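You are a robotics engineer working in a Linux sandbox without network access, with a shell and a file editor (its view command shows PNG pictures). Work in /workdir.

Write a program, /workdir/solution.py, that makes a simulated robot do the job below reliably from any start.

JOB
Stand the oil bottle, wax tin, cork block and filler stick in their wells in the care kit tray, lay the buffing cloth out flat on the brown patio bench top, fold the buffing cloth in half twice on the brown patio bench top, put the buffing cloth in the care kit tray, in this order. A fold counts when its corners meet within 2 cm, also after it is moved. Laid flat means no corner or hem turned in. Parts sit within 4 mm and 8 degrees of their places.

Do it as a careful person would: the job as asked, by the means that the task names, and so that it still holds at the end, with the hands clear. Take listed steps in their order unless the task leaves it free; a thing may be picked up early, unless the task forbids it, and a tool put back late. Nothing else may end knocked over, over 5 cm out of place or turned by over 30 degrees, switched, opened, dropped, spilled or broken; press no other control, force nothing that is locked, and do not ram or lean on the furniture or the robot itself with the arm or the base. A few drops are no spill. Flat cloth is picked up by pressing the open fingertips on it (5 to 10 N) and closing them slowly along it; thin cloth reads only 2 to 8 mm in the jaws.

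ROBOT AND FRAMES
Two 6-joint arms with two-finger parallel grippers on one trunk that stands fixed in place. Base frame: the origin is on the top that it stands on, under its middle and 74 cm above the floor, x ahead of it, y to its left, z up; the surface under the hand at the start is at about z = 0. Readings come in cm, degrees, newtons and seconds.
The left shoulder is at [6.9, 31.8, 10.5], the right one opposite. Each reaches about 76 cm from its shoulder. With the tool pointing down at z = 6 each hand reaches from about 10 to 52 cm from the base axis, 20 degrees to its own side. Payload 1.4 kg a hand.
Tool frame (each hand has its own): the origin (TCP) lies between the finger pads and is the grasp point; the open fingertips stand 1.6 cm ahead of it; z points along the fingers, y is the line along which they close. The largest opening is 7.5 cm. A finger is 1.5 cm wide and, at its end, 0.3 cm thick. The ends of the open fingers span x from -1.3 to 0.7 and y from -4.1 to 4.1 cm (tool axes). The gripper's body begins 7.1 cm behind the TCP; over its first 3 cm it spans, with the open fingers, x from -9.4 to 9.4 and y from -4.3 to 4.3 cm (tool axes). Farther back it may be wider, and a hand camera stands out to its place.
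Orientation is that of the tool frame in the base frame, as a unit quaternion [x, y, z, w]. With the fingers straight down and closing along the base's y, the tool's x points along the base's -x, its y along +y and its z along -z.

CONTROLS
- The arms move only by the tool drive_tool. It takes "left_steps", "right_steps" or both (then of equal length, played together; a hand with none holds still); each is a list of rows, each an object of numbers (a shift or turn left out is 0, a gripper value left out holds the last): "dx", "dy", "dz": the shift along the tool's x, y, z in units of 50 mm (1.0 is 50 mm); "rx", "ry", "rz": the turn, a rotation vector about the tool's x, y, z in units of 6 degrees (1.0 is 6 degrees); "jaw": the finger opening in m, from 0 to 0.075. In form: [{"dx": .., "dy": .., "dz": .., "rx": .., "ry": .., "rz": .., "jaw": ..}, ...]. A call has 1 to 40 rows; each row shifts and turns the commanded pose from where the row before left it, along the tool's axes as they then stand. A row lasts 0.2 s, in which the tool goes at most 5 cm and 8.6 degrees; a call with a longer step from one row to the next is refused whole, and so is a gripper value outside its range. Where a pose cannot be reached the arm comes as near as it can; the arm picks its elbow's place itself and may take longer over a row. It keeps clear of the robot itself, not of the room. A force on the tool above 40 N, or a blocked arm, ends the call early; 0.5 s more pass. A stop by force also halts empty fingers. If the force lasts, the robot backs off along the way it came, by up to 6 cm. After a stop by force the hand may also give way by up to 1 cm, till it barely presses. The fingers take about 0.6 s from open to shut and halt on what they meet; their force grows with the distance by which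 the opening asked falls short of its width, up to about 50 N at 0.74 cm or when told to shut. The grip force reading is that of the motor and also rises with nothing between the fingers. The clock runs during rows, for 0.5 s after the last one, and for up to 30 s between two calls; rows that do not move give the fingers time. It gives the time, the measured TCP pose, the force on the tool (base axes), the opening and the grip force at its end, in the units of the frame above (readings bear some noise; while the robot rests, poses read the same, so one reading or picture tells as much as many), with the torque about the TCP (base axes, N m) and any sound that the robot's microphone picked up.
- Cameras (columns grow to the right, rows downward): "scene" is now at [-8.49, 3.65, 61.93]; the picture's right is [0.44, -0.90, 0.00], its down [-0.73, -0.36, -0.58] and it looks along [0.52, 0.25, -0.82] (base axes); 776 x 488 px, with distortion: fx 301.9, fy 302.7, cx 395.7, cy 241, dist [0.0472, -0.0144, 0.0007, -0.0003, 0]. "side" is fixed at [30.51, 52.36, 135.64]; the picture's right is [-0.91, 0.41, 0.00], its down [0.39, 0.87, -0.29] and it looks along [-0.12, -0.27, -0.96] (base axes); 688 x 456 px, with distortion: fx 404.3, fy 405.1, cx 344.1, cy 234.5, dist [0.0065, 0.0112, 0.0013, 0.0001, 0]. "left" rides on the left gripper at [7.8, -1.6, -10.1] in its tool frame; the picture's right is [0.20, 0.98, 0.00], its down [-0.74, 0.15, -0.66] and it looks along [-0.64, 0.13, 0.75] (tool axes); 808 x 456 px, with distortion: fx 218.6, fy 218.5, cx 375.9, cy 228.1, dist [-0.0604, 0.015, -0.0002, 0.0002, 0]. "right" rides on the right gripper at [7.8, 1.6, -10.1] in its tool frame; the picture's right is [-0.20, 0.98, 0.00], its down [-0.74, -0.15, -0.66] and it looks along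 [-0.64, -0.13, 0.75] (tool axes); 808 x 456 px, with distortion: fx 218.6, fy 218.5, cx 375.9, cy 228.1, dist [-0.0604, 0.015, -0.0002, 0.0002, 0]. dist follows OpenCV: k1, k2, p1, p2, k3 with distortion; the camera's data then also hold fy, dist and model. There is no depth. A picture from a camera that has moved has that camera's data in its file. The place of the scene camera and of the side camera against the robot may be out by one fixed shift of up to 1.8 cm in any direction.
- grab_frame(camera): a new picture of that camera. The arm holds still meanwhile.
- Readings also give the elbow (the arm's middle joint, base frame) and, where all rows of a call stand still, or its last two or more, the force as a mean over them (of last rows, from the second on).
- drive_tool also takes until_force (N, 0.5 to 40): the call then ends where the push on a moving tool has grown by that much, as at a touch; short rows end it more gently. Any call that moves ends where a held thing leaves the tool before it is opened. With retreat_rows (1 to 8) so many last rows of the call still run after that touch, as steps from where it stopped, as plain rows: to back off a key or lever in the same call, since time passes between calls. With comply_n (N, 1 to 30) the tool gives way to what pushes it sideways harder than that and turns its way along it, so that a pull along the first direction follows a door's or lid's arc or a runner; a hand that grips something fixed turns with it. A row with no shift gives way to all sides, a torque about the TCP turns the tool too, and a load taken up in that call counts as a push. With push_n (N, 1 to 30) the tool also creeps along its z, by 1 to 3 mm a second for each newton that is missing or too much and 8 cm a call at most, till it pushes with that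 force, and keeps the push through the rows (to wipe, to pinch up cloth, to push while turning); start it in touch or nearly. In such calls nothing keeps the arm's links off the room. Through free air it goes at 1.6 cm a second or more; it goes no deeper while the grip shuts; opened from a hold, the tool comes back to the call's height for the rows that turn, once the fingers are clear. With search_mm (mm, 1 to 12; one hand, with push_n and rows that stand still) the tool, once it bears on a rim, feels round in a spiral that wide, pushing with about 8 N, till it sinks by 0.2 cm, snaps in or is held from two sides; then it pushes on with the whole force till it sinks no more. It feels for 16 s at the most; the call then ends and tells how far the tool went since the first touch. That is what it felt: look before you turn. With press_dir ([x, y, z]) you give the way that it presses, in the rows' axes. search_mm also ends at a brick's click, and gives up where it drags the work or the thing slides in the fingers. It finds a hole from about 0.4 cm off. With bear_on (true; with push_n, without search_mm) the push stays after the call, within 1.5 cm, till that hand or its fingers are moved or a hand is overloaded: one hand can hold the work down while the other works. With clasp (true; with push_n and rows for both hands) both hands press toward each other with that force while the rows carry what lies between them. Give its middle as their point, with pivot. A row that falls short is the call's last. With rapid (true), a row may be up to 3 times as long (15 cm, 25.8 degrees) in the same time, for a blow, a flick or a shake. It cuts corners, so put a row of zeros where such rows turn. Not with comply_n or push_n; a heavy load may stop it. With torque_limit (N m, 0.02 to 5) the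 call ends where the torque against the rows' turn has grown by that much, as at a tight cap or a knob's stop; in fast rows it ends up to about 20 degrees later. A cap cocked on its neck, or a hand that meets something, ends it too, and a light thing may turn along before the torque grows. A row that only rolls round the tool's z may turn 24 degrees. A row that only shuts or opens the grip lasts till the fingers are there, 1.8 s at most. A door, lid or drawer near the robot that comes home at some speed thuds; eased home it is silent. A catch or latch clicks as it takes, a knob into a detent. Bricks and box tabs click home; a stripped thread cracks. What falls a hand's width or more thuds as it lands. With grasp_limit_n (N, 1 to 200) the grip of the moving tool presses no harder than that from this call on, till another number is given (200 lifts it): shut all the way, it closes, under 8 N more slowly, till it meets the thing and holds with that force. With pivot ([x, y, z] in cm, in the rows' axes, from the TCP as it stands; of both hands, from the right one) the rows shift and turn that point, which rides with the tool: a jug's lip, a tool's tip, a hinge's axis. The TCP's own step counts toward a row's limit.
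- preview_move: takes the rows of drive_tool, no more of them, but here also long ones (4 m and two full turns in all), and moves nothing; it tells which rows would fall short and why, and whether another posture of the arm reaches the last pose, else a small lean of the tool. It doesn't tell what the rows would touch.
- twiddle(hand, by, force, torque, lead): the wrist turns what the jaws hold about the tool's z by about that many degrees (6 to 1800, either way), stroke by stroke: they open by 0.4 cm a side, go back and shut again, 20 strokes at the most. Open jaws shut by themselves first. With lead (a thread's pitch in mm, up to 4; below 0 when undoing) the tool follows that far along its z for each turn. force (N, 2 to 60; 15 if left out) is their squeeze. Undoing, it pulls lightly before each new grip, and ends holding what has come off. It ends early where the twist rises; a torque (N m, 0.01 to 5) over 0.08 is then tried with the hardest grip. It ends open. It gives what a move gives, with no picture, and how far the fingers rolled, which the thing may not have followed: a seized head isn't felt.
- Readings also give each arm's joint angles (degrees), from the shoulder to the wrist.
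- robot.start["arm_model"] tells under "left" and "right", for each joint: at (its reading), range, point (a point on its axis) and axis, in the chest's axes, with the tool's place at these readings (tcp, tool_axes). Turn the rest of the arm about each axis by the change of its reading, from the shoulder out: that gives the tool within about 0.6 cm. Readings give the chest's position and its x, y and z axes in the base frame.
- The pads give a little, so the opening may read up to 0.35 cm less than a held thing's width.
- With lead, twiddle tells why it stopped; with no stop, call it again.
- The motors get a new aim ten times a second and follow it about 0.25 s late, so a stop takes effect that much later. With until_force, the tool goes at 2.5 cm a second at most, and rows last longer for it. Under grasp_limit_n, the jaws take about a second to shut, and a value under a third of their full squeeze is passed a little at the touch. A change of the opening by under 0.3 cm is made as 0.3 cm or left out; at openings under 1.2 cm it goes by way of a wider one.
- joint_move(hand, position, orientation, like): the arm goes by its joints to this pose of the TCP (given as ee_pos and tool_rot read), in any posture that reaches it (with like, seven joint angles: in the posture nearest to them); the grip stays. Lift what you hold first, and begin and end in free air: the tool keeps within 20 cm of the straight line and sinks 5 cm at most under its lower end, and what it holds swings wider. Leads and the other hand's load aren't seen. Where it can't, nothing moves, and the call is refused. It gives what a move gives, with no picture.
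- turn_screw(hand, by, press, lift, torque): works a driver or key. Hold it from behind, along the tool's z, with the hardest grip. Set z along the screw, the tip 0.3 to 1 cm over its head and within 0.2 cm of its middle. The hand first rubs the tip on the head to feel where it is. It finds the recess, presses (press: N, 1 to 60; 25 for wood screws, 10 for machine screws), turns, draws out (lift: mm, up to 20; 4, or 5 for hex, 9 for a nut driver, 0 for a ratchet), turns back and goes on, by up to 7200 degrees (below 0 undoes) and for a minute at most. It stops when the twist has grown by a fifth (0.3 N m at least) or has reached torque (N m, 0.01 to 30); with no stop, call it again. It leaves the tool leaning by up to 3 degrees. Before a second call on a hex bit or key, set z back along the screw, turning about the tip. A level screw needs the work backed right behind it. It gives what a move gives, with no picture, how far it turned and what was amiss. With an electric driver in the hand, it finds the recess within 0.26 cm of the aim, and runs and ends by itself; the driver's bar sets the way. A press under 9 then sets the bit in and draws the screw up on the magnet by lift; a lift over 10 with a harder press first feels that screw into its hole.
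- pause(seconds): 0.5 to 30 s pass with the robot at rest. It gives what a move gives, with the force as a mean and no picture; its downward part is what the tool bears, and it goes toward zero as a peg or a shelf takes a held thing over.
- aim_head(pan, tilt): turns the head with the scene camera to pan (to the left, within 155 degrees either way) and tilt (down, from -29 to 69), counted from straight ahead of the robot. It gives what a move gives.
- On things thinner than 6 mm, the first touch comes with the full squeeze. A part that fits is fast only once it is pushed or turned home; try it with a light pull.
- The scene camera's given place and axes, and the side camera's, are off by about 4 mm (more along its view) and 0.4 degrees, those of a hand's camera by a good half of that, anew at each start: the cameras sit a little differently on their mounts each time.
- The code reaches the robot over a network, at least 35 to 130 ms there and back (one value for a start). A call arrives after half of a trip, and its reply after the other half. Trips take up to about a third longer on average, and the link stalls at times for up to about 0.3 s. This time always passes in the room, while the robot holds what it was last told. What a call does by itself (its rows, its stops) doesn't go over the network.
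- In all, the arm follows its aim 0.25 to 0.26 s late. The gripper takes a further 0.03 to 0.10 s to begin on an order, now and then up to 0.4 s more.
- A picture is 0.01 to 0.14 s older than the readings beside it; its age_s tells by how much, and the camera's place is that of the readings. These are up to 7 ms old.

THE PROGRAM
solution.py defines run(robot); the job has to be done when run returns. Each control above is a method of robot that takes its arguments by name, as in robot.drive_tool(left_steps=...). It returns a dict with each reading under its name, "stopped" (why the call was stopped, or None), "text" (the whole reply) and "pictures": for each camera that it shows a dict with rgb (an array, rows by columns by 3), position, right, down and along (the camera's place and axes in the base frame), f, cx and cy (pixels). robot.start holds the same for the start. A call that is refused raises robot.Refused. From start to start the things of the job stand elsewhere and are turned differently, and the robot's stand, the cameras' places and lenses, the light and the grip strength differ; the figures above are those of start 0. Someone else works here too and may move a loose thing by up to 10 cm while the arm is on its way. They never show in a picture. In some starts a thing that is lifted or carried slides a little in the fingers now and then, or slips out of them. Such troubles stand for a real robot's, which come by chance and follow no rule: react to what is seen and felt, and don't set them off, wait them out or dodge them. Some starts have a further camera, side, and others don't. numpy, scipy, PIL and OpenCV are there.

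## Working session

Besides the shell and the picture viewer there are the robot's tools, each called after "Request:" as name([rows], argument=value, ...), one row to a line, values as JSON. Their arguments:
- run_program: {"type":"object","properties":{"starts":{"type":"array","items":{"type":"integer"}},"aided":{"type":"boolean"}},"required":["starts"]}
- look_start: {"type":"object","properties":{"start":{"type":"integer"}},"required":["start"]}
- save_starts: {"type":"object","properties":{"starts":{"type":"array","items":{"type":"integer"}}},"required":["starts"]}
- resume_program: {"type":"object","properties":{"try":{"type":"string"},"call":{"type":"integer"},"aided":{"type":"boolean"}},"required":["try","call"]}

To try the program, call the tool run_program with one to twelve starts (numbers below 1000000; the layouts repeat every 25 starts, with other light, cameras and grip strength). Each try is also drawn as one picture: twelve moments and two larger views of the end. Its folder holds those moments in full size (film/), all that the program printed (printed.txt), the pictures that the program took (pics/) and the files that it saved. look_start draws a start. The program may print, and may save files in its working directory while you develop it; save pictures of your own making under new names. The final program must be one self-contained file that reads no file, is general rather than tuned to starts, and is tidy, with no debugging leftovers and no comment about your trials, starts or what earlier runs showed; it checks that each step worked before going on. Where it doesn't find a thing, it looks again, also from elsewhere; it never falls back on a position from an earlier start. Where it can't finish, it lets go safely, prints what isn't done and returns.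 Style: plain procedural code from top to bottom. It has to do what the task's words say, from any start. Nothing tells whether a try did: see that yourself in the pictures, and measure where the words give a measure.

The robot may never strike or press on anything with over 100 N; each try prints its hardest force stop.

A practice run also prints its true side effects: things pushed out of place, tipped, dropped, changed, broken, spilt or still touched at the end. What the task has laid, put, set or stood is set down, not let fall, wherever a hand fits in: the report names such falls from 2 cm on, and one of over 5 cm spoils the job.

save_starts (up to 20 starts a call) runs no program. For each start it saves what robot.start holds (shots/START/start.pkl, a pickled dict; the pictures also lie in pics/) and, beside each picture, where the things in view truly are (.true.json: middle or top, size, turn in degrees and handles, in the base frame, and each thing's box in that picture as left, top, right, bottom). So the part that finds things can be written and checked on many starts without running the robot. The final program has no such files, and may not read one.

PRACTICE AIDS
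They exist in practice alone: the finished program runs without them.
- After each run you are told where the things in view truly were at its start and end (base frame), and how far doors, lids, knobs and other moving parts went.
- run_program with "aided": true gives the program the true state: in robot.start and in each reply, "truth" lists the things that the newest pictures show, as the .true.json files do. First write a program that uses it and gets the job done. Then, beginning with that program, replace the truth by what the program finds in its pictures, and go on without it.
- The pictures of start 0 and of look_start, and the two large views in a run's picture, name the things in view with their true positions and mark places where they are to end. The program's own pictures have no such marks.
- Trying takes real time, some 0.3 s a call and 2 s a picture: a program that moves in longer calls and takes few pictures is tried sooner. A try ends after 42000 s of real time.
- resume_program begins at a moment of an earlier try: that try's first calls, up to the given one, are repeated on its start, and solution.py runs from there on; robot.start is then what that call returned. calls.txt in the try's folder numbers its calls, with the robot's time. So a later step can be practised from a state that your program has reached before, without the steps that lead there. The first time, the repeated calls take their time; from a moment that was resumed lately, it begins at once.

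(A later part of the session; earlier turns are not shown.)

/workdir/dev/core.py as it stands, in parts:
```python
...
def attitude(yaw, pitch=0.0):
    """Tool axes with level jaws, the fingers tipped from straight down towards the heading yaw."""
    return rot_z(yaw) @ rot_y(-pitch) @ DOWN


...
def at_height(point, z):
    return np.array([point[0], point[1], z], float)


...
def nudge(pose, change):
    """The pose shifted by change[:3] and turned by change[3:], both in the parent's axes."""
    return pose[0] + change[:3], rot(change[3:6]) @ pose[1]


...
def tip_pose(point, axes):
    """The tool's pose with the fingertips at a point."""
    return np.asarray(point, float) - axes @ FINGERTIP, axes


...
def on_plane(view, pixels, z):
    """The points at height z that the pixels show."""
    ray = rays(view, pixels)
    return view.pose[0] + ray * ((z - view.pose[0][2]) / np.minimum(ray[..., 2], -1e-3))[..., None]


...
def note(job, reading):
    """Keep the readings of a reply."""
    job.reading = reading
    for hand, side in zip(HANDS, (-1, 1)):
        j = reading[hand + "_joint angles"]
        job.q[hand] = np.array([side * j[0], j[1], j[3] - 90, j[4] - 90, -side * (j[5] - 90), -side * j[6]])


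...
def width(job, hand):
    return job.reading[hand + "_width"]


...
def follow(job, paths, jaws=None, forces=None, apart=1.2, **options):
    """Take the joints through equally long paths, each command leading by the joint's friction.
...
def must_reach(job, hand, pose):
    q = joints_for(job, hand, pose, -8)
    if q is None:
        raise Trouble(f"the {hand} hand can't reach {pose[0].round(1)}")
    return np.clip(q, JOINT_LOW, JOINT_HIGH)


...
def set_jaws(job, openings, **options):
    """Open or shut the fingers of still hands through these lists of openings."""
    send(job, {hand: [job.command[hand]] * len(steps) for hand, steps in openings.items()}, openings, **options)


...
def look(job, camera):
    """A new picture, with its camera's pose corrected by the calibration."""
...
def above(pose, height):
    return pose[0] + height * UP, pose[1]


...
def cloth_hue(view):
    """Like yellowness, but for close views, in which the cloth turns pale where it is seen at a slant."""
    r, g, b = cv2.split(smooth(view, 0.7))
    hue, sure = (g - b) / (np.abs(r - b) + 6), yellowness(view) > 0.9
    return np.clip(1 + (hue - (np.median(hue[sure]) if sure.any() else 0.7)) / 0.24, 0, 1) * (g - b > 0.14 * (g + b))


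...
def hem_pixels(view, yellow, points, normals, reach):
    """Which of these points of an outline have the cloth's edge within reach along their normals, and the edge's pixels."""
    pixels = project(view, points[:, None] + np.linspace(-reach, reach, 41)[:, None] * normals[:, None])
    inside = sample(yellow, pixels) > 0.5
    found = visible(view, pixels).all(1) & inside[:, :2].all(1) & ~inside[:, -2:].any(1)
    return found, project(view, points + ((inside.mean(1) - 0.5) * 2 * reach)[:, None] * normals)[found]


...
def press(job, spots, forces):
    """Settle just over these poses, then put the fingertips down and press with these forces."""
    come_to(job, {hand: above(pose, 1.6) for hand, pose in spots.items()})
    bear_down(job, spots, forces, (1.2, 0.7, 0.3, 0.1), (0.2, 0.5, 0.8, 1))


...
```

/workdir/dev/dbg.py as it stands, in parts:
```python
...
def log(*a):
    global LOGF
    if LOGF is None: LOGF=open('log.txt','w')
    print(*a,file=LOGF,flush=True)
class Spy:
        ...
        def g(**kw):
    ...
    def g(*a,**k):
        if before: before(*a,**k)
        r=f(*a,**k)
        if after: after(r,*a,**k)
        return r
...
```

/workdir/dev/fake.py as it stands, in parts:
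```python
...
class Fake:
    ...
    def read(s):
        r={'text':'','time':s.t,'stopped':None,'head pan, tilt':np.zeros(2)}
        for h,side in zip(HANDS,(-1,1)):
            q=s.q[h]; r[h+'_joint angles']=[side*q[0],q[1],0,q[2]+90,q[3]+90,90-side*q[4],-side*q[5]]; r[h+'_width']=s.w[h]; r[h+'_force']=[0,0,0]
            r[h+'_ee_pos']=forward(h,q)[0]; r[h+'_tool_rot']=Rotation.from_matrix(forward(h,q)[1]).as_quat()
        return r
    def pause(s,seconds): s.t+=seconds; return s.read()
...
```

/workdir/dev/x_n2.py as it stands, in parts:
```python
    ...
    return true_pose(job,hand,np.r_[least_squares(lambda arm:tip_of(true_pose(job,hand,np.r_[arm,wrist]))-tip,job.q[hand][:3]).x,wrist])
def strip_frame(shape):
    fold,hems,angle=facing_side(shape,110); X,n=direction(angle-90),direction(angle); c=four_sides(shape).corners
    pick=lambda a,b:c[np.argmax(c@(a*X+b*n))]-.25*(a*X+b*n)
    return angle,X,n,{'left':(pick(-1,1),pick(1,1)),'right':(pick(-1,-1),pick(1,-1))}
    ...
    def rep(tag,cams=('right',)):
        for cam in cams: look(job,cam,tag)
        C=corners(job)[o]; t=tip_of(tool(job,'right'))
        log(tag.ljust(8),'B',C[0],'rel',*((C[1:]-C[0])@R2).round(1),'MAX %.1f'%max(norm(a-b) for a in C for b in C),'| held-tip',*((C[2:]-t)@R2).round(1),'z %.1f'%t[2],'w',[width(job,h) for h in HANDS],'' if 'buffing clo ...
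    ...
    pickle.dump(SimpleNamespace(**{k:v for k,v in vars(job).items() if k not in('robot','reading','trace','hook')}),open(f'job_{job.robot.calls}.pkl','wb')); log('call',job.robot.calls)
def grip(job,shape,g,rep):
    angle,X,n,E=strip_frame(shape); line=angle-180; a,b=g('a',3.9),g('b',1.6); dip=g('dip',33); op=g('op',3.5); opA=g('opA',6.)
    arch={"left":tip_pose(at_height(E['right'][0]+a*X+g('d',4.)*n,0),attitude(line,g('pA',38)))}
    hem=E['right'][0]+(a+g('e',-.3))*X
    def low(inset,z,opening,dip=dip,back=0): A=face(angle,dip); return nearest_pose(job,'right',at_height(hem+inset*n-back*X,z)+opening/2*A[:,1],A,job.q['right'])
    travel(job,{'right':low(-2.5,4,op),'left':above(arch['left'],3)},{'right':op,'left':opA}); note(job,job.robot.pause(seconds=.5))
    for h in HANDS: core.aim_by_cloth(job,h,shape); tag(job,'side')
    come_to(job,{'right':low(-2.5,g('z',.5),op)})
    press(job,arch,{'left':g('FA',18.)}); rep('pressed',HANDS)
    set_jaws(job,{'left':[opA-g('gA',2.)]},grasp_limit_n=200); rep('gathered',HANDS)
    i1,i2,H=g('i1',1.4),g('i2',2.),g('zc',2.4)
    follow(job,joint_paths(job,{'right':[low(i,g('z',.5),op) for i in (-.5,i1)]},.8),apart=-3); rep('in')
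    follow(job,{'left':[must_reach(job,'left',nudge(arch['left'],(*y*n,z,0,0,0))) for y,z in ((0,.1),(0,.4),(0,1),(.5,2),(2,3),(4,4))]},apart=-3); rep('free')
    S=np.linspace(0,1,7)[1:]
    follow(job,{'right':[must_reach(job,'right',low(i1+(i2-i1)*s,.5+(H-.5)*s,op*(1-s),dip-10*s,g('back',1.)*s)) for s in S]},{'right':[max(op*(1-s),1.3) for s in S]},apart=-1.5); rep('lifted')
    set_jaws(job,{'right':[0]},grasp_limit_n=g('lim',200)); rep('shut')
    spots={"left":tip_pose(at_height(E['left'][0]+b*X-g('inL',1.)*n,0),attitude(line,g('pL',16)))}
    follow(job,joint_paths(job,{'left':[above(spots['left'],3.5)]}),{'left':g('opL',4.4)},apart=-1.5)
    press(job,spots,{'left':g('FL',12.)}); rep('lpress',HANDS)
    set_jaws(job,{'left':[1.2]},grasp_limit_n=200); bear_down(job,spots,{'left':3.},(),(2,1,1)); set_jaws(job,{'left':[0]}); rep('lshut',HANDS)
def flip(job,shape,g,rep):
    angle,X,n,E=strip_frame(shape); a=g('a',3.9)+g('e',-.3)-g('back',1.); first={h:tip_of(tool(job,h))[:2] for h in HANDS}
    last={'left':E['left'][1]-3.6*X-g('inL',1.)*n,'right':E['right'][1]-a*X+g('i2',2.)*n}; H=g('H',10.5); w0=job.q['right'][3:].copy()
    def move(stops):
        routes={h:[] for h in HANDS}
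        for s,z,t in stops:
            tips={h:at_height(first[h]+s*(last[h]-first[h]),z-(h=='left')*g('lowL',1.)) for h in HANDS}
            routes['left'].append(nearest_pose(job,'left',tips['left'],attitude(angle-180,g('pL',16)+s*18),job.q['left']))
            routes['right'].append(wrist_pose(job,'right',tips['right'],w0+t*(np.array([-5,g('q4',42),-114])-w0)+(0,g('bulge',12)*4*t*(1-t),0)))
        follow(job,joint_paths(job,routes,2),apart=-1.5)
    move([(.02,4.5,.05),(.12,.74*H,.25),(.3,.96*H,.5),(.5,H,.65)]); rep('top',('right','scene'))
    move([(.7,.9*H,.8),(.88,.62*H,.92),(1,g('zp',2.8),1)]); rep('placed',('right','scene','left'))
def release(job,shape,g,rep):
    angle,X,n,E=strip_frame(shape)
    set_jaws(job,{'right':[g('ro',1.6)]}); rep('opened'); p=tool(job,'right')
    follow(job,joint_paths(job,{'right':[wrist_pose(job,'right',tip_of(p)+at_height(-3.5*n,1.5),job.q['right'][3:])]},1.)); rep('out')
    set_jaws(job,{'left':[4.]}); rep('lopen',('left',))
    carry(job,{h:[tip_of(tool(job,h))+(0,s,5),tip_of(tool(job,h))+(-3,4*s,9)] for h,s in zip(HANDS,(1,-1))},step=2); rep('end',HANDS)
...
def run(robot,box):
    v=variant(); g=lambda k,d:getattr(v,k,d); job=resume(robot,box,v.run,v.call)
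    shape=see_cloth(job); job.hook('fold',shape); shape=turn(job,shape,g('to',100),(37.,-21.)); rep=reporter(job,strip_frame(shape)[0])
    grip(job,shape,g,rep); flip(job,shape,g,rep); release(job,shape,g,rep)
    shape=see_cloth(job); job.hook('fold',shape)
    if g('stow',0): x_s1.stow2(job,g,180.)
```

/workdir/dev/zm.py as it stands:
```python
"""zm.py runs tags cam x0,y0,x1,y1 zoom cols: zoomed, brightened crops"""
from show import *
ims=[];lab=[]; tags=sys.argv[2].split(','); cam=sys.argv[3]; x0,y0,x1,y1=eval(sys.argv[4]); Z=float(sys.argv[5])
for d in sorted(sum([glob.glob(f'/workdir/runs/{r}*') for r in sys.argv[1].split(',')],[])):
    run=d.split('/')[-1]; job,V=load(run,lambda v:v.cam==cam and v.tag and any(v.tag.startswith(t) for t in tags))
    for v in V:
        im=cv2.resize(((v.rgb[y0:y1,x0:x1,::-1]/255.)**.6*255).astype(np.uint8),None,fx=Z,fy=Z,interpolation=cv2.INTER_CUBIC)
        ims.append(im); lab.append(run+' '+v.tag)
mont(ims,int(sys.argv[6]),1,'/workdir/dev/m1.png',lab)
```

View /workdir/dev/m2.png

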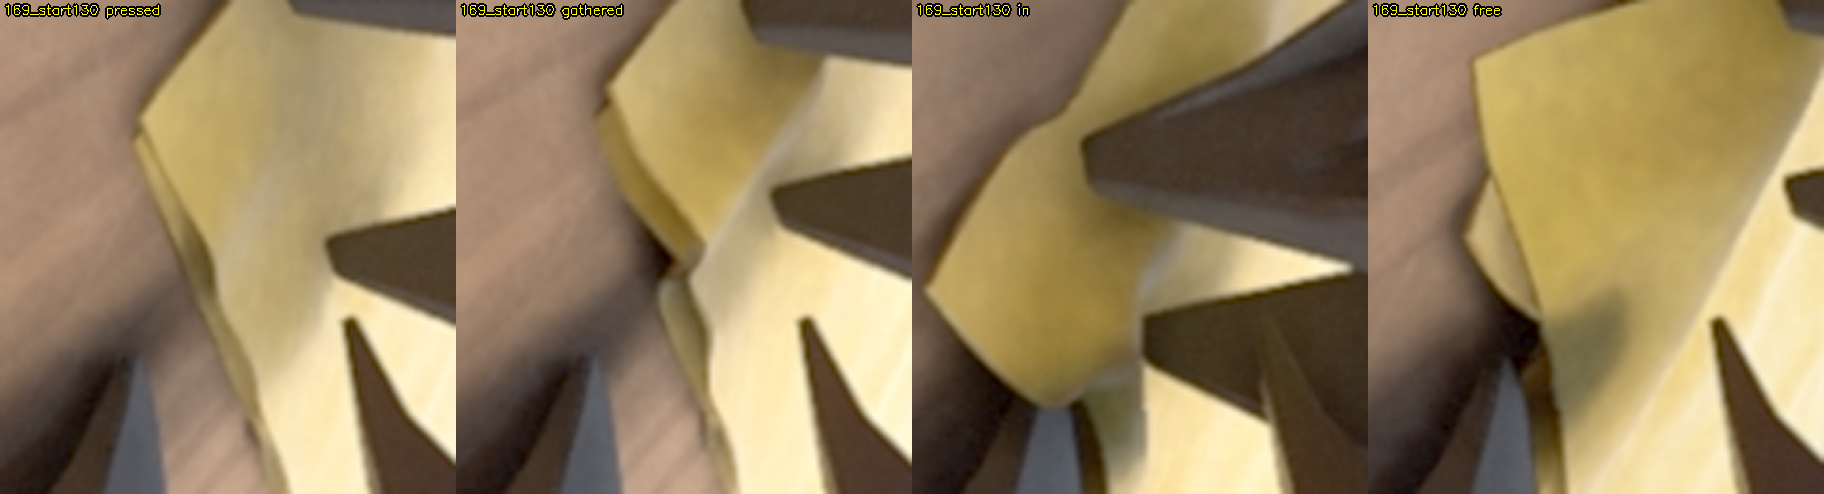

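View /workdir/dev/m1.png

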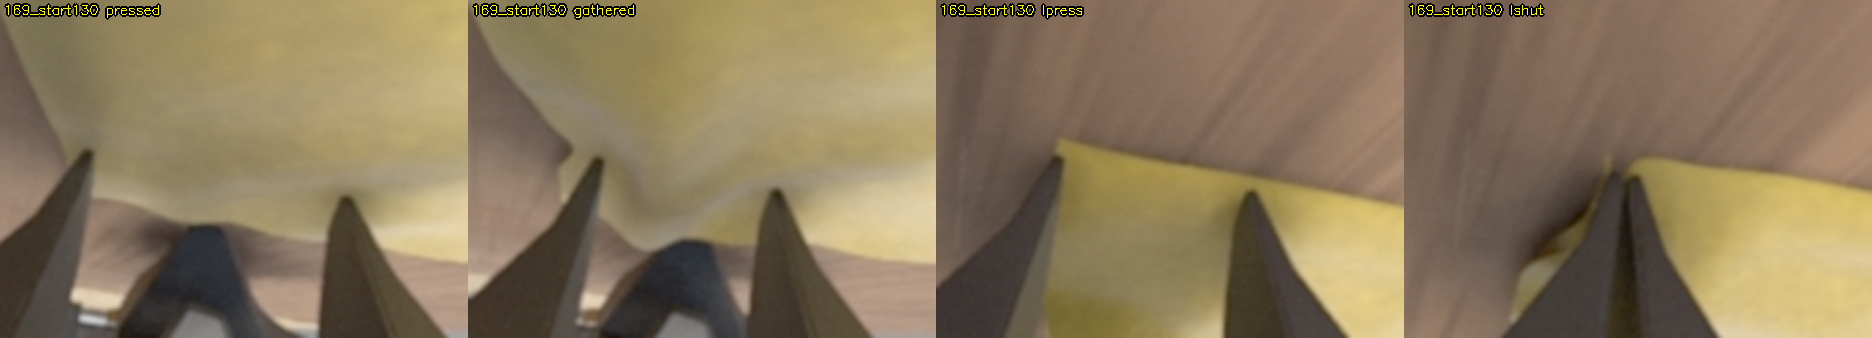

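```bash
cd /workdir/dev; python3 - <<'E'
s=open('x_n2.py').read()
a=s.index("    follow(job,{'left':[must_reach(job,'left',nudge(arch"); b=s.index("    spots={\"left\":tip_pose(at_height(E['left'][0]+b")
s=s[:a]+'''    S=np.linspace(0,1,5)[1:]
    follow(job,{'right':[must_reach(job,'right',low(i1+(i2-i1)*s,.4+(H-.4)*s,op*(1-s),dip-4*s)) for s in S]},{'right':[max(op*(1-s),1.3) for s in S]},apart=-3); rep('lifted')
    set_jaws(job,{'right':[0]},grasp_limit_n=g('lim',200)); rep('shut')
    follow(job,{'left':[must_reach(job,'left',above(arch['left'],z)) for z in (.1,.1,.1,.1,.5,1.2,2.2,3.2,4,4)]},forces={'left':np.r_[.7,.45,.2,[0]*7]*g('FA',10.)},apart=-3); rep('free')
'''+s[b:]
s=s.replace("g('FA',18.)","g('FA',10.)").replace("g('i2',2.)","g('i2',1.6)").replace("g('zc',2.4)","g('zc',1.4)").replace("g('back',1.)","g('back',.5)").replace("g('z',.5)","g('z',.35)").replace("g('op',3.5)","g('op',3.)")
s=s.replace("grip(job,shape,g,rep); flip(job,shape,g,rep); release(job,shape,g,rep)","grip(job,shape,g,rep)\n    if width(job,'right')<.1: return\n    flip(job,shape,g,rep); release(job,shape,g,rep)")
open('x_n2.py','w').write(s)
E
cp x_n2.py ../solution.py; echo "run='125_start130',call=7" > queue.txt
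```

```text
(no output)
```

Request:
resume_program(try="163_start130", call=357, aided=true)

```text
start 130: the program ran to its end; ended at 768 s after 61 calls; force stops 0; side effects: none; picture: runs/170_start130/film.png
truly, at the start (base frame, cm): worktop oil bottle middle [50.2, 34.7, 5.2], turned 119.0 degrees; wax tin middle [39.8, -10.5, 1.9], turned -20.0 degrees; cork block middle [54.2, 0.0, 1.9], turned 137.0 degrees; filler stick middle [59.3, 22.9, 3.4], turned 0.0 degrees; buffing cloth middle [9.4, 66.1, 2.1], its own corners [[22.5, 68.5, 0.4], [10.2, 70.7, 0.1], [-3.1, 69.0, 0.1], [5.3, 56.1, 0.1]], 20% lying open; brown patio bench top top [27.0, -15.0, 0.0], turned -90.0 degrees; care kit tray top [28.6, 17.0, 0.6], turned -90.0 degrees; care kit tray middle [32.5, 17.0, 1.8], turned 90.0 degrees
truly, at the end (base frame, cm): worktop oil bottle middle [44.7, 8.1, 5.8], turned 55.0 degrees; wax tin middle [44.5, 14.8, 2.5], turned -19.0 degrees; cork block middle [44.6, 21.9, 2.5], turned -90.0 degrees; filler stick middle [44.7, 26.8, 4.0], turned -13.0 degrees; buffing cloth middle [47.0, -20.0, 0.7], its own corners [[59.8, -25.0, 2.0], [55.0, -25.9, 0.3], [55.6, -26.2, 0.2], [58.0, -25.0, 1.4]], 23% lying open; brown patio bench top top [27.0, -15.0, 0.0], turned -90.0 degrees; care kit tray top [28.6, 17.0, 0.6], turned -90.0 degrees; care kit carton middle [4.5, -61.0, 5.5], turned 96.0 degrees
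```

```bash
cd /workdir/dev; tail -n +7 ../runs/170*/log.txt | cut -c1-230; python3 zm.py 170 pressed,gathered,in,free,lifted,shut,lshut,top,placed,opened,out,end right 220,50,500,290 1.5 4
```

```text
angle 101.9436014978717 [ 36.33 -11.73] [ 40.04 -29.27]
aim left [-0.07  0.09  0.  ] [-0.03  0.04  0.01  0.14] 14 0.2
aim right [ 0.82 -1.07  0.  ] [ 0.07  0.12 -0.06  0.02] 53 0.3
  press {'left': 10.0} (array([-0.1, -0.8,  0.8]), [1.8, -3.9, 16.0])
pressed  B [ 57.1 -25.2   0.2] rel [-0.5  0.4  0.1] [-35.7  -0.2   1.1] [-35.2  -0.5   0.1] MAX 35.7 | held-tip [-3.7  1.4 -0.5] [-3.2  1.1 -1.5] z 1.8 w [6.04, 2.98] 
gathered B [ 55.7 -26.    0.2] rel [-0.6  0.4  0.2] [-34.    0.3   0.4] [-33.6   0.3  -0.1] MAX 34.0 | held-tip [-3.5  1.5 -1.2] [-3.1  1.4 -1.7] z 1.8 w [3.94, 2.98] 
in       B [ 55.7 -26.    0.2] rel [-0.6  0.4  0.2] [-33.8   0.2   0.6] [-33.3   0.2   0.4] MAX 33.8 | held-tip [-3.7 -1.8 -0.9] [-3.2 -1.8 -1.1] z 1.7 w [3.94, 3.0] 
lifted   B [ 55.7 -26.    0.2] rel [-0.6  0.4  0.2] [-33.7   0.2   1.1] [-32.7   0.1   0.5] MAX 33.7 | held-tip [-3.4 -1.7 -0.1] [-2.5 -1.9 -0.7] z 1.4 w [3.94, 1.2] 
shut     B [ 55.6 -26.2   0.2] rel [-0.6  0.3  0.1] [-33.5   0.6   2.1] [-32.9   0.6   1.3] MAX 33.6 | held-tip [-3.4 -1.4  0.9] [-2.8 -1.4  0.1] z 1.4 w [3.94, 0.33] 
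free     B [ 55.6 -26.2   0.2] rel [-0.6  0.3  0.1] [-33.6   0.3   2. ] [-32.8   0.5   1.4] MAX 33.6 | held-tip [-3.5 -1.8  0.8] [-2.8 -1.5  0.2] z 1.4 w [3.94, 0.33] 
  press {'left': 12.0} (array([-0.4,  0.4,  0.4]), [1.3, -1.3, 17.1])
lpress   B [ 55.6 -26.2   0.2] rel [-0.6  0.4  0.1] [-33.6   0.3   2. ] [-32.8   0.5   1.4] MAX 33.6 | held-tip [-3.6 -1.7  0.8] [-2.8 -1.5  0.2] z 1.4 w [4.44, 0.33] 
lshut    B [ 55.6 -26.2   0.2] rel [-0.6  0.4  0.1] [-33.6   0.3   2. ] [-32.7   0.4   1.4] MAX 33.6 | held-tip [-3.6 -1.7  0.8] [-2.7 -1.6  0.2] z 1.4 w [0.0, 0.33] 
top      B [ 55.6 -26.2   0.2] rel [-0.6  0.4  0.1] [-15.8   0.5  15. ] [-16.4   1.5  14. ] MAX 21.8 | held-tip [-0.4 -1.5  4.4] [-1.  -0.5  3.4] z 10.8 w [0.0, 0.32] 
placed   B [ 55.6 -26.1   0.2] rel [-0.6  0.3  0.1] [1.1 0.6 7.1] [-0.2  1.8  6.8] MAX 7.2 | held-tip [ 2.1 -1.2  3.9] [0.7 0.  3.6] z 3.4 w [0.0, 0.3] 
opened   B [ 55.6 -26.1   0.2] rel [-0.5  0.3  0.2] [1.5 0.6 6.7] [-0.2  1.1  6.1] MAX 6.9 | held-tip [ 2.4 -1.1  3.5] [ 0.8 -0.7  2.9] z 3.4 w [0.0, 1.6] 
out      B [ 55.6 -26.2   0.2] rel [-0.5  0.4  0.1] [4.4 0.3 1.8] [2.6 0.7 1.2] MAX 5.2 | held-tip [ 5.4  2.  -2.4] [ 3.7  2.4 -3. ] z 4.4 w [0.0, 1.6] 
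lopen    B [ 55.6 -26.2   0.2] rel [-0.5  0.4  0.1] [4.4 0.3 1.8] [2.6 0.7 1.2] MAX 5.2 | held-tip [ 5.4  2.1 -2.5] [ 3.6  2.5 -3.1] z 4.5 w [4.0, 1.6] 
end      B [ 55.6 -26.2   0.2] rel [-0.5  0.4  0.1] [4.4 0.3 1.8] [2.6 0.7 1.2] MAX 5.2 | held-tip [  9.3   5.6 -11.1] [  7.6   6.  -11.7] z 13.1 w [4.0, 1.6] 
@2 fold call 61 t 768 open 0.23 cover 0.24 sides [ 5.9 18.4 20.  22.6] gaps [0.1 0.3 0.4 0.2] pairs [0.7 1.9 2.9 3.3 4.7 5.2] w [4.0, 1.6]
   C [[59.8, -25.0, 2.0], [55.0, -25.9, 0.3], [55.6, -26.2, 0.2], [58.0, -25.0, 1.4]]
```

View /workdir/dev/m1.png

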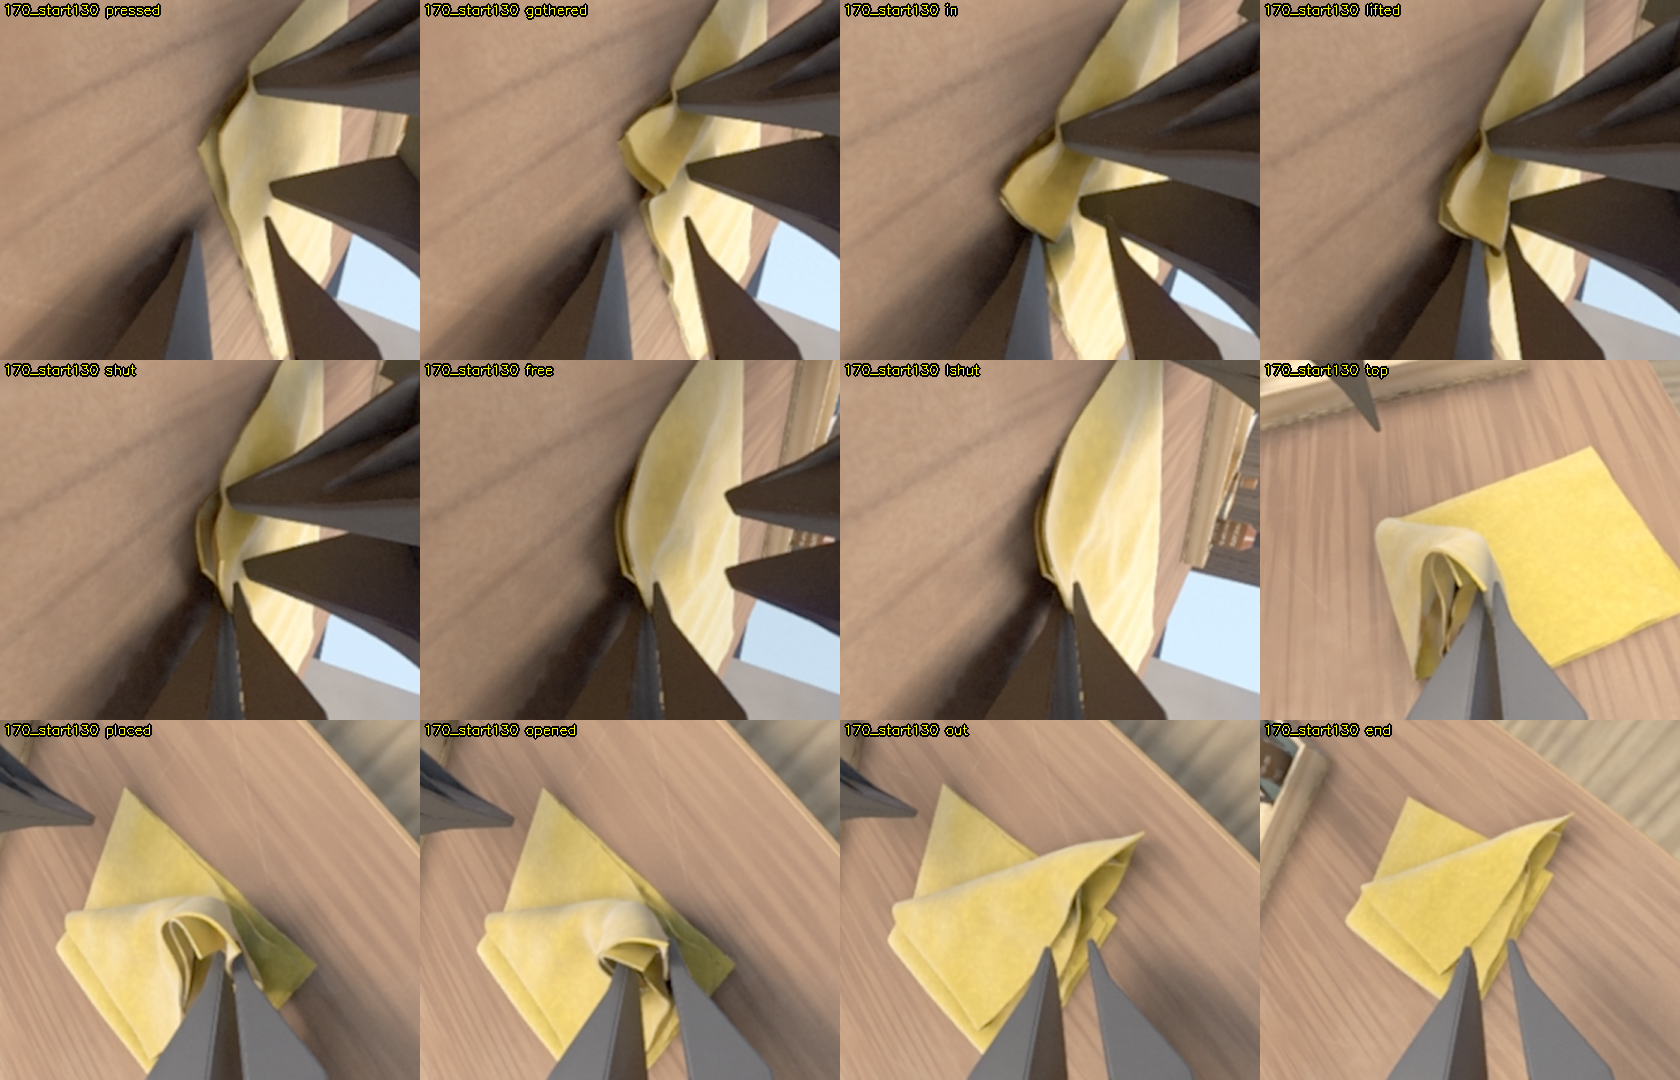

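```bash
cd /workdir/dev; python3 zm.py 170 side,pressed,gathered,lpress,lshut,placed left 200,40,560,290 1.7 3
```

```text
(no output)
```

View /workdir/dev/m1.png

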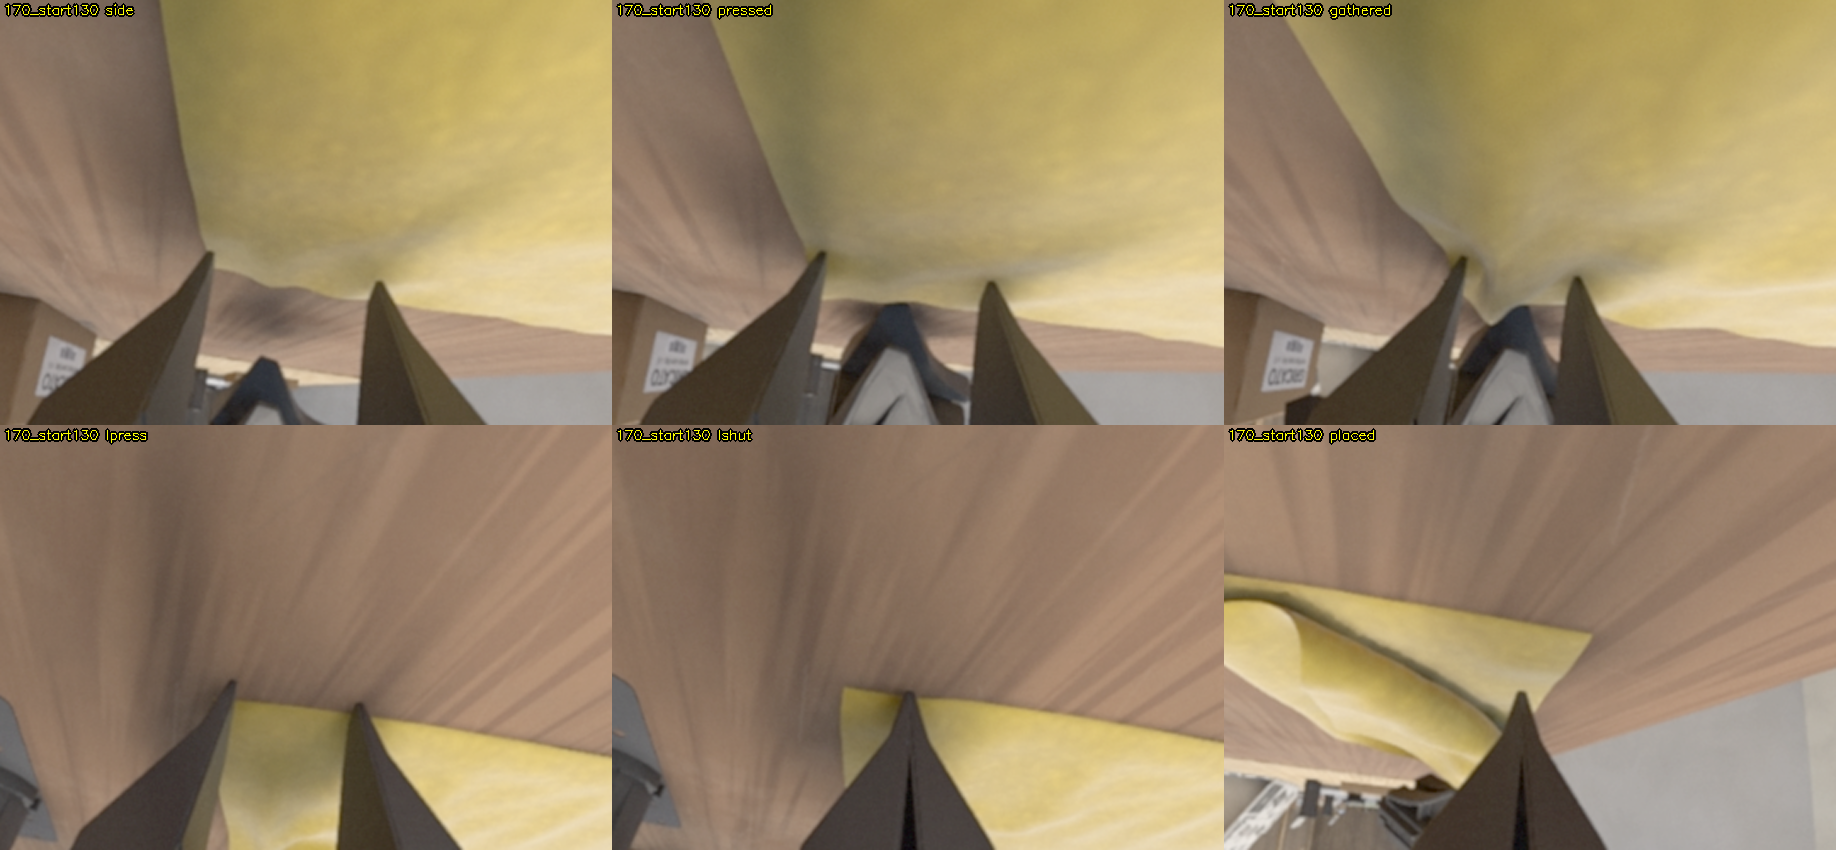

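```bash
cd /workdir/dev; python3 - <<'E'
s=open('x_n2.py').read()
s=s.replace("def strip_frame",'''def find_corner(job,hand,guess,outward,z=.3):
    view=look(job,hand,'corner'); yellow=cloth_hue(view); corner=np.array(guess,float); counts=[]
    for reach,(a,b) in itertools.product((2.8,1.2),(outward,outward[::-1])):
        points=np.c_[corner-np.arange(1,6.1,.4)[:,None]*b,np.full(13,z)]
        found,pixels=hem_pixels(view,yellow,points,np.tile(at_height(a,0),(13,1)),reach); counts.append(int(found.sum()))
        if found.sum()>2: corner+=a*np.median((on_plane(view,pixels,z)[:,:2]-corner)@a)
    log('  corner',hand,corner,[round((corner-guess)@a,2) for a in outward],counts); return corner
def strip_frame''')
s=s.replace("""    press(job,spots,{'left':g('FL',12.)})""","""    note(job,job.robot.pause(seconds=.5)); c=find_corner(job,'left',E['left'][0],(n,-X)); spots={"left":tip_pose(at_height(c+b*X-g('inL',1.5)*n,0),attitude(line,g('pL',16)))}
    press(job,spots,{'left':g('FL',12.)})""").replace("g('inL',1.)","g('inL',1.5)").replace("[above(spots['left'],3.5)]","[nudge(spots['left'],(*-3*n,3.5,0,0,0))]")
s=s.replace("a=g('a',3.9)+g('e',-.3)-g('back',.5)","a=g('over',4.2)")
s=s.replace("""    move([(.7,.9*H,.8),(.88,.62*H,.92),(1,g('zp',2.8),1)])""","""    def aim():
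        last['right']=find_corner(job,'right',E['right'][1],(X,-n))-a*X+g('i2',1.6)*n
        last['left']=find_corner(job,'left',E['left'][1],(X,n))-g('overL',2.5)*X-g('inL',1.5)*n
    aim(); move([(.7,.9*H,.8),(.86,.66*H,.95)]); note(job,job.robot.pause(seconds=.5)); aim(); rep('near',HANDS)
    move([(1,g('zp',2.4),1)])""")
s=s.replace("if width(job,'right')<.1: return","if min(width(job,h) for h in HANDS)<.1: return")
open('x_n2.py','w').write(s)
E
cp x_n2.py ../solution.py; echo "run='125_start130',call=7" > queue.txt
```

```text
(no output)
```

Request:
resume_program(try="163_start130", call=357, aided=true)

```text
start 130: the program ran to its end; ended at 773 s after 71 calls; force stops 0; side effects: none; picture: runs/171_start130/film.png
truly, at the start (base frame, cm): worktop oil bottle middle [50.2, 34.7, 5.2], turned 119.0 degrees; wax tin middle [39.8, -10.5, 1.9], turned -20.0 degrees; cork block middle [54.2, 0.0, 1.9], turned 137.0 degrees; filler stick middle [59.3, 22.9, 3.4], turned 0.0 degrees; buffing cloth middle [9.4, 66.1, 2.1], its own corners [[22.5, 68.5, 0.4], [10.2, 70.7, 0.1], [-3.1, 69.0, 0.1], [5.3, 56.1, 0.1]], 20% lying open; brown patio bench top top [27.0, -15.0, 0.0], turned -90.0 degrees; care kit tray top [28.6, 17.0, 0.6], turned -90.0 degrees; care kit tray middle [32.5, 17.0, 1.8], turned 90.0 degrees
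truly, at the end (base frame, cm): worktop oil bottle middle [44.7, 8.1, 5.8], turned 55.0 degrees; wax tin middle [44.5, 14.8, 2.5], turned -19.0 degrees; cork block middle [44.6, 21.9, 2.5], turned -90.0 degrees; filler stick middle [44.7, 26.8, 4.0], turned -13.0 degrees; buffing cloth middle [45.7, -18.2, 0.6], its own corners [[45.9, -24.4, 1.2], [54.8, -24.6, 0.4], [55.6, -24.6, 0.3], [46.6, -25.0, 1.0]], 24% lying open; brown patio bench top top [27.0, -15.0, 0.0], turned -90.0 degrees; care kit tray top [28.6, 17.0, 0.6], turned -90.0 degrees; care kit carton middle [4.5, -61.0, 5.5], turned 96.0 degrees
```

```bash
cd /workdir/dev; tail -n +7 ../runs/171*/log.txt | cut -c1-230; python3 zm.py 171 gathered,in,free,lshut,top,near,placed,opened,out,end right 220,50,500,290 1.5 4
```

```text
angle 103.01235150348312 [ 36.06 -11.63] [ 40.11 -29.15]
aim left [-0.12  0.22  0.  ] [-0.09  0.09  0.02  0.13] 14 0.3
aim right [ 0.86 -1.03  0.  ] [ 0.04  0.07 -0.02  0.06] 57 0.2
  press {'left': 10.0} (array([ 0.3, -0.4,  0.8]), [-1.5, 0.8, 14.5])
pressed  B [ 57.1 -24.8   0.2] rel [-0.5  0.3  0.1] [-35.3  -0.1   0.1] [-35.   -0.1  -0.1] MAX 35.3 | held-tip [-3.5  1.4 -1.5] [-3.2  1.5 -1.7] z 1.8 w [6.04, 2.98] 
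gathered B [ 56.6 -25.1   0.2] rel [-0.6  0.4  0.2] [-34.4   0.    0.2] [-34.5   0.2  -0.1] MAX 34.5 | held-tip [-3.1  1.4 -1.4] [-3.3  1.6 -1.7] z 1.8 w [3.83, 2.98] 
in       B [ 56.6 -25.1   0.2] rel [-0.6  0.4  0.2] [-34.4   0.    0.4] [-34.4   0.1   0.2] MAX 34.4 | held-tip [-3.4 -1.5 -1.1] [-3.4 -1.4 -1.3] z 1.7 w [3.83, 2.98] 
lifted   B [ 56.5 -25.1   0.3] rel [-0.6  0.4  0.1] [-34.2  -0.1   0. ] [-33.    0.2   0.3] MAX 34.2 | held-tip [-3.1 -1.8 -1.1] [-1.9 -1.5 -0.8] z 1.4 w [3.83, 1.23] 
shut     B [ 56.5 -25.2   0.3] rel [-0.9  0.2  0.1] [-34.7   0.2   0.7] [-32.9   0.5   0.8] MAX 34.7 | held-tip [-3.7 -1.5 -0.5] [-1.9 -1.2 -0.4] z 1.5 w [3.83, 0.23] 
free     B [ 56.5 -25.2   0.3] rel [-0.9  0.2  0.1] [-34.6  -0.1   0.5] [-32.9   0.3   0.8] MAX 34.6 | held-tip [-3.6 -1.8 -0.7] [-1.9 -1.4 -0.4] z 1.5 w [4.11, 0.23] 
  corner left [ 18.01 -16.59] [np.float64(-0.7), np.float64(0.92)] [13, 13, 13, 13]
  press {'left': 12.0} (array([0.1, 0.1, 0.5]), [1.5, -4.4, 18.2])
lpress   B [ 56.5 -25.2   0.3] rel [-0.9  0.2  0.1] [-34.8  -0.1   0.9] [-32.9   0.3   0.8] MAX 34.8 | held-tip [-3.9 -1.7 -0.3] [-1.9 -1.4 -0.4] z 1.5 w [4.39, 0.23] 
lshut    B [ 55.7 -24.5   0.3] rel [-0.9  0.2  0.1] [-34.3  -0.8   1.4] [-32.4  -0.4   0.9] MAX 34.3 | held-tip [-4.  -1.6  0.2] [-2.1 -1.2 -0.3] z 1.5 w [0.39, 0.23] 
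top      B [ 55.7 -24.5   0.3] rel [-0.9  0.2  0.1] [-17.9   0.3  14.8] [-17.3   0.6  13. ] MAX 23.2 | held-tip [-1.6 -0.4  4.4] [-1.  -0.1  2.6] z 10.7 w [0.24, 0.2] 
  corner right [ 57.46 -24.66] [np.float64(-0.0), np.float64(-0.37)] [0, 8, 0, 8]
  corner left [52.38 -7.36] [np.float64(-0.94), np.float64(0.92)] [13, 13, 13, 13]
  corner right [ 55.1  -25.49] [np.float64(-2.48), np.float64(-0.1)] [13, 13, 13, 13]
  corner left [52.41 -7.41] [np.float64(-0.92), np.float64(0.86)] [13, 13, 13, 13]
near     B [ 55.7 -24.5   0.3] rel [-0.9  0.2  0. ] [-4.4  1.  11.5] [-6.   1.8 10. ] MAX 12.3 | held-tip [ 2.1 -0.1  4.5] [0.5 0.7 3. ] z 7.3 w [0.24, 0.2] 
placed   B [ 55.6 -24.5   0.3] rel [-0.8  0.1  0.1] [-2.1  0.9  6.7] [-3.8  1.7  5.5] MAX 7.1 | held-tip [ 2.7 -0.1  4. ] [0.9 0.7 2.8] z 3.0 w [0.24, 0.2] 
opened   B [ 55.6 -24.6   0.3] rel [-0.8  0.2  0. ] [-4.   1.3  6.9] [-4.9  2.   5.7] MAX 8.1 | held-tip [0.8 0.3 4.3] [-0.1  0.9  3.1] z 2.9 w [0.24, 1.59] 
out      B [ 55.6 -24.6   0.3] rel [-0.8  0.2  0. ] [-9.1  2.7  0.7] [-8.7  1.8  0.7] MAX 9.5 | held-tip [-4.2  5.1 -3.2] [-3.8  4.2 -3.2] z 4.2 w [0.24, 1.59] 
lopen    B [ 55.6 -24.6   0.3] rel [-0.8  0.2  0.1] [-9.4  2.4  0.9] [-8.9  1.6  0.7] MAX 9.7 | held-tip [-4.6  4.9 -3.1] [-4.   4.1 -3.3] z 4.3 w [4.04, 1.59] 
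end      B [ 55.6 -24.6   0.3] rel [-0.8  0.2  0.1] [-9.4  2.4  0.9] [-8.9  1.6  0.7] MAX 9.7 | held-tip [ -0.8   8.3 -11.8] [ -0.2   7.6 -12. ] z 13.0 w [4.04, 1.59] 
@2 fold call 71 t 773 open 0.24 cover 0.25 sides [16.3 19.1 16.7 17.8] gaps [0.2 0.4 0.6 0.3] pairs [0.8 0.9 8.2 8.9 9.  9.7] w [4.04, 1.59]
   C [[45.9, -24.4, 1.2], [54.8, -24.6, 0.4], [55.6, -24.6, 0.3], [46.6, -25.0, 1.0]]
```

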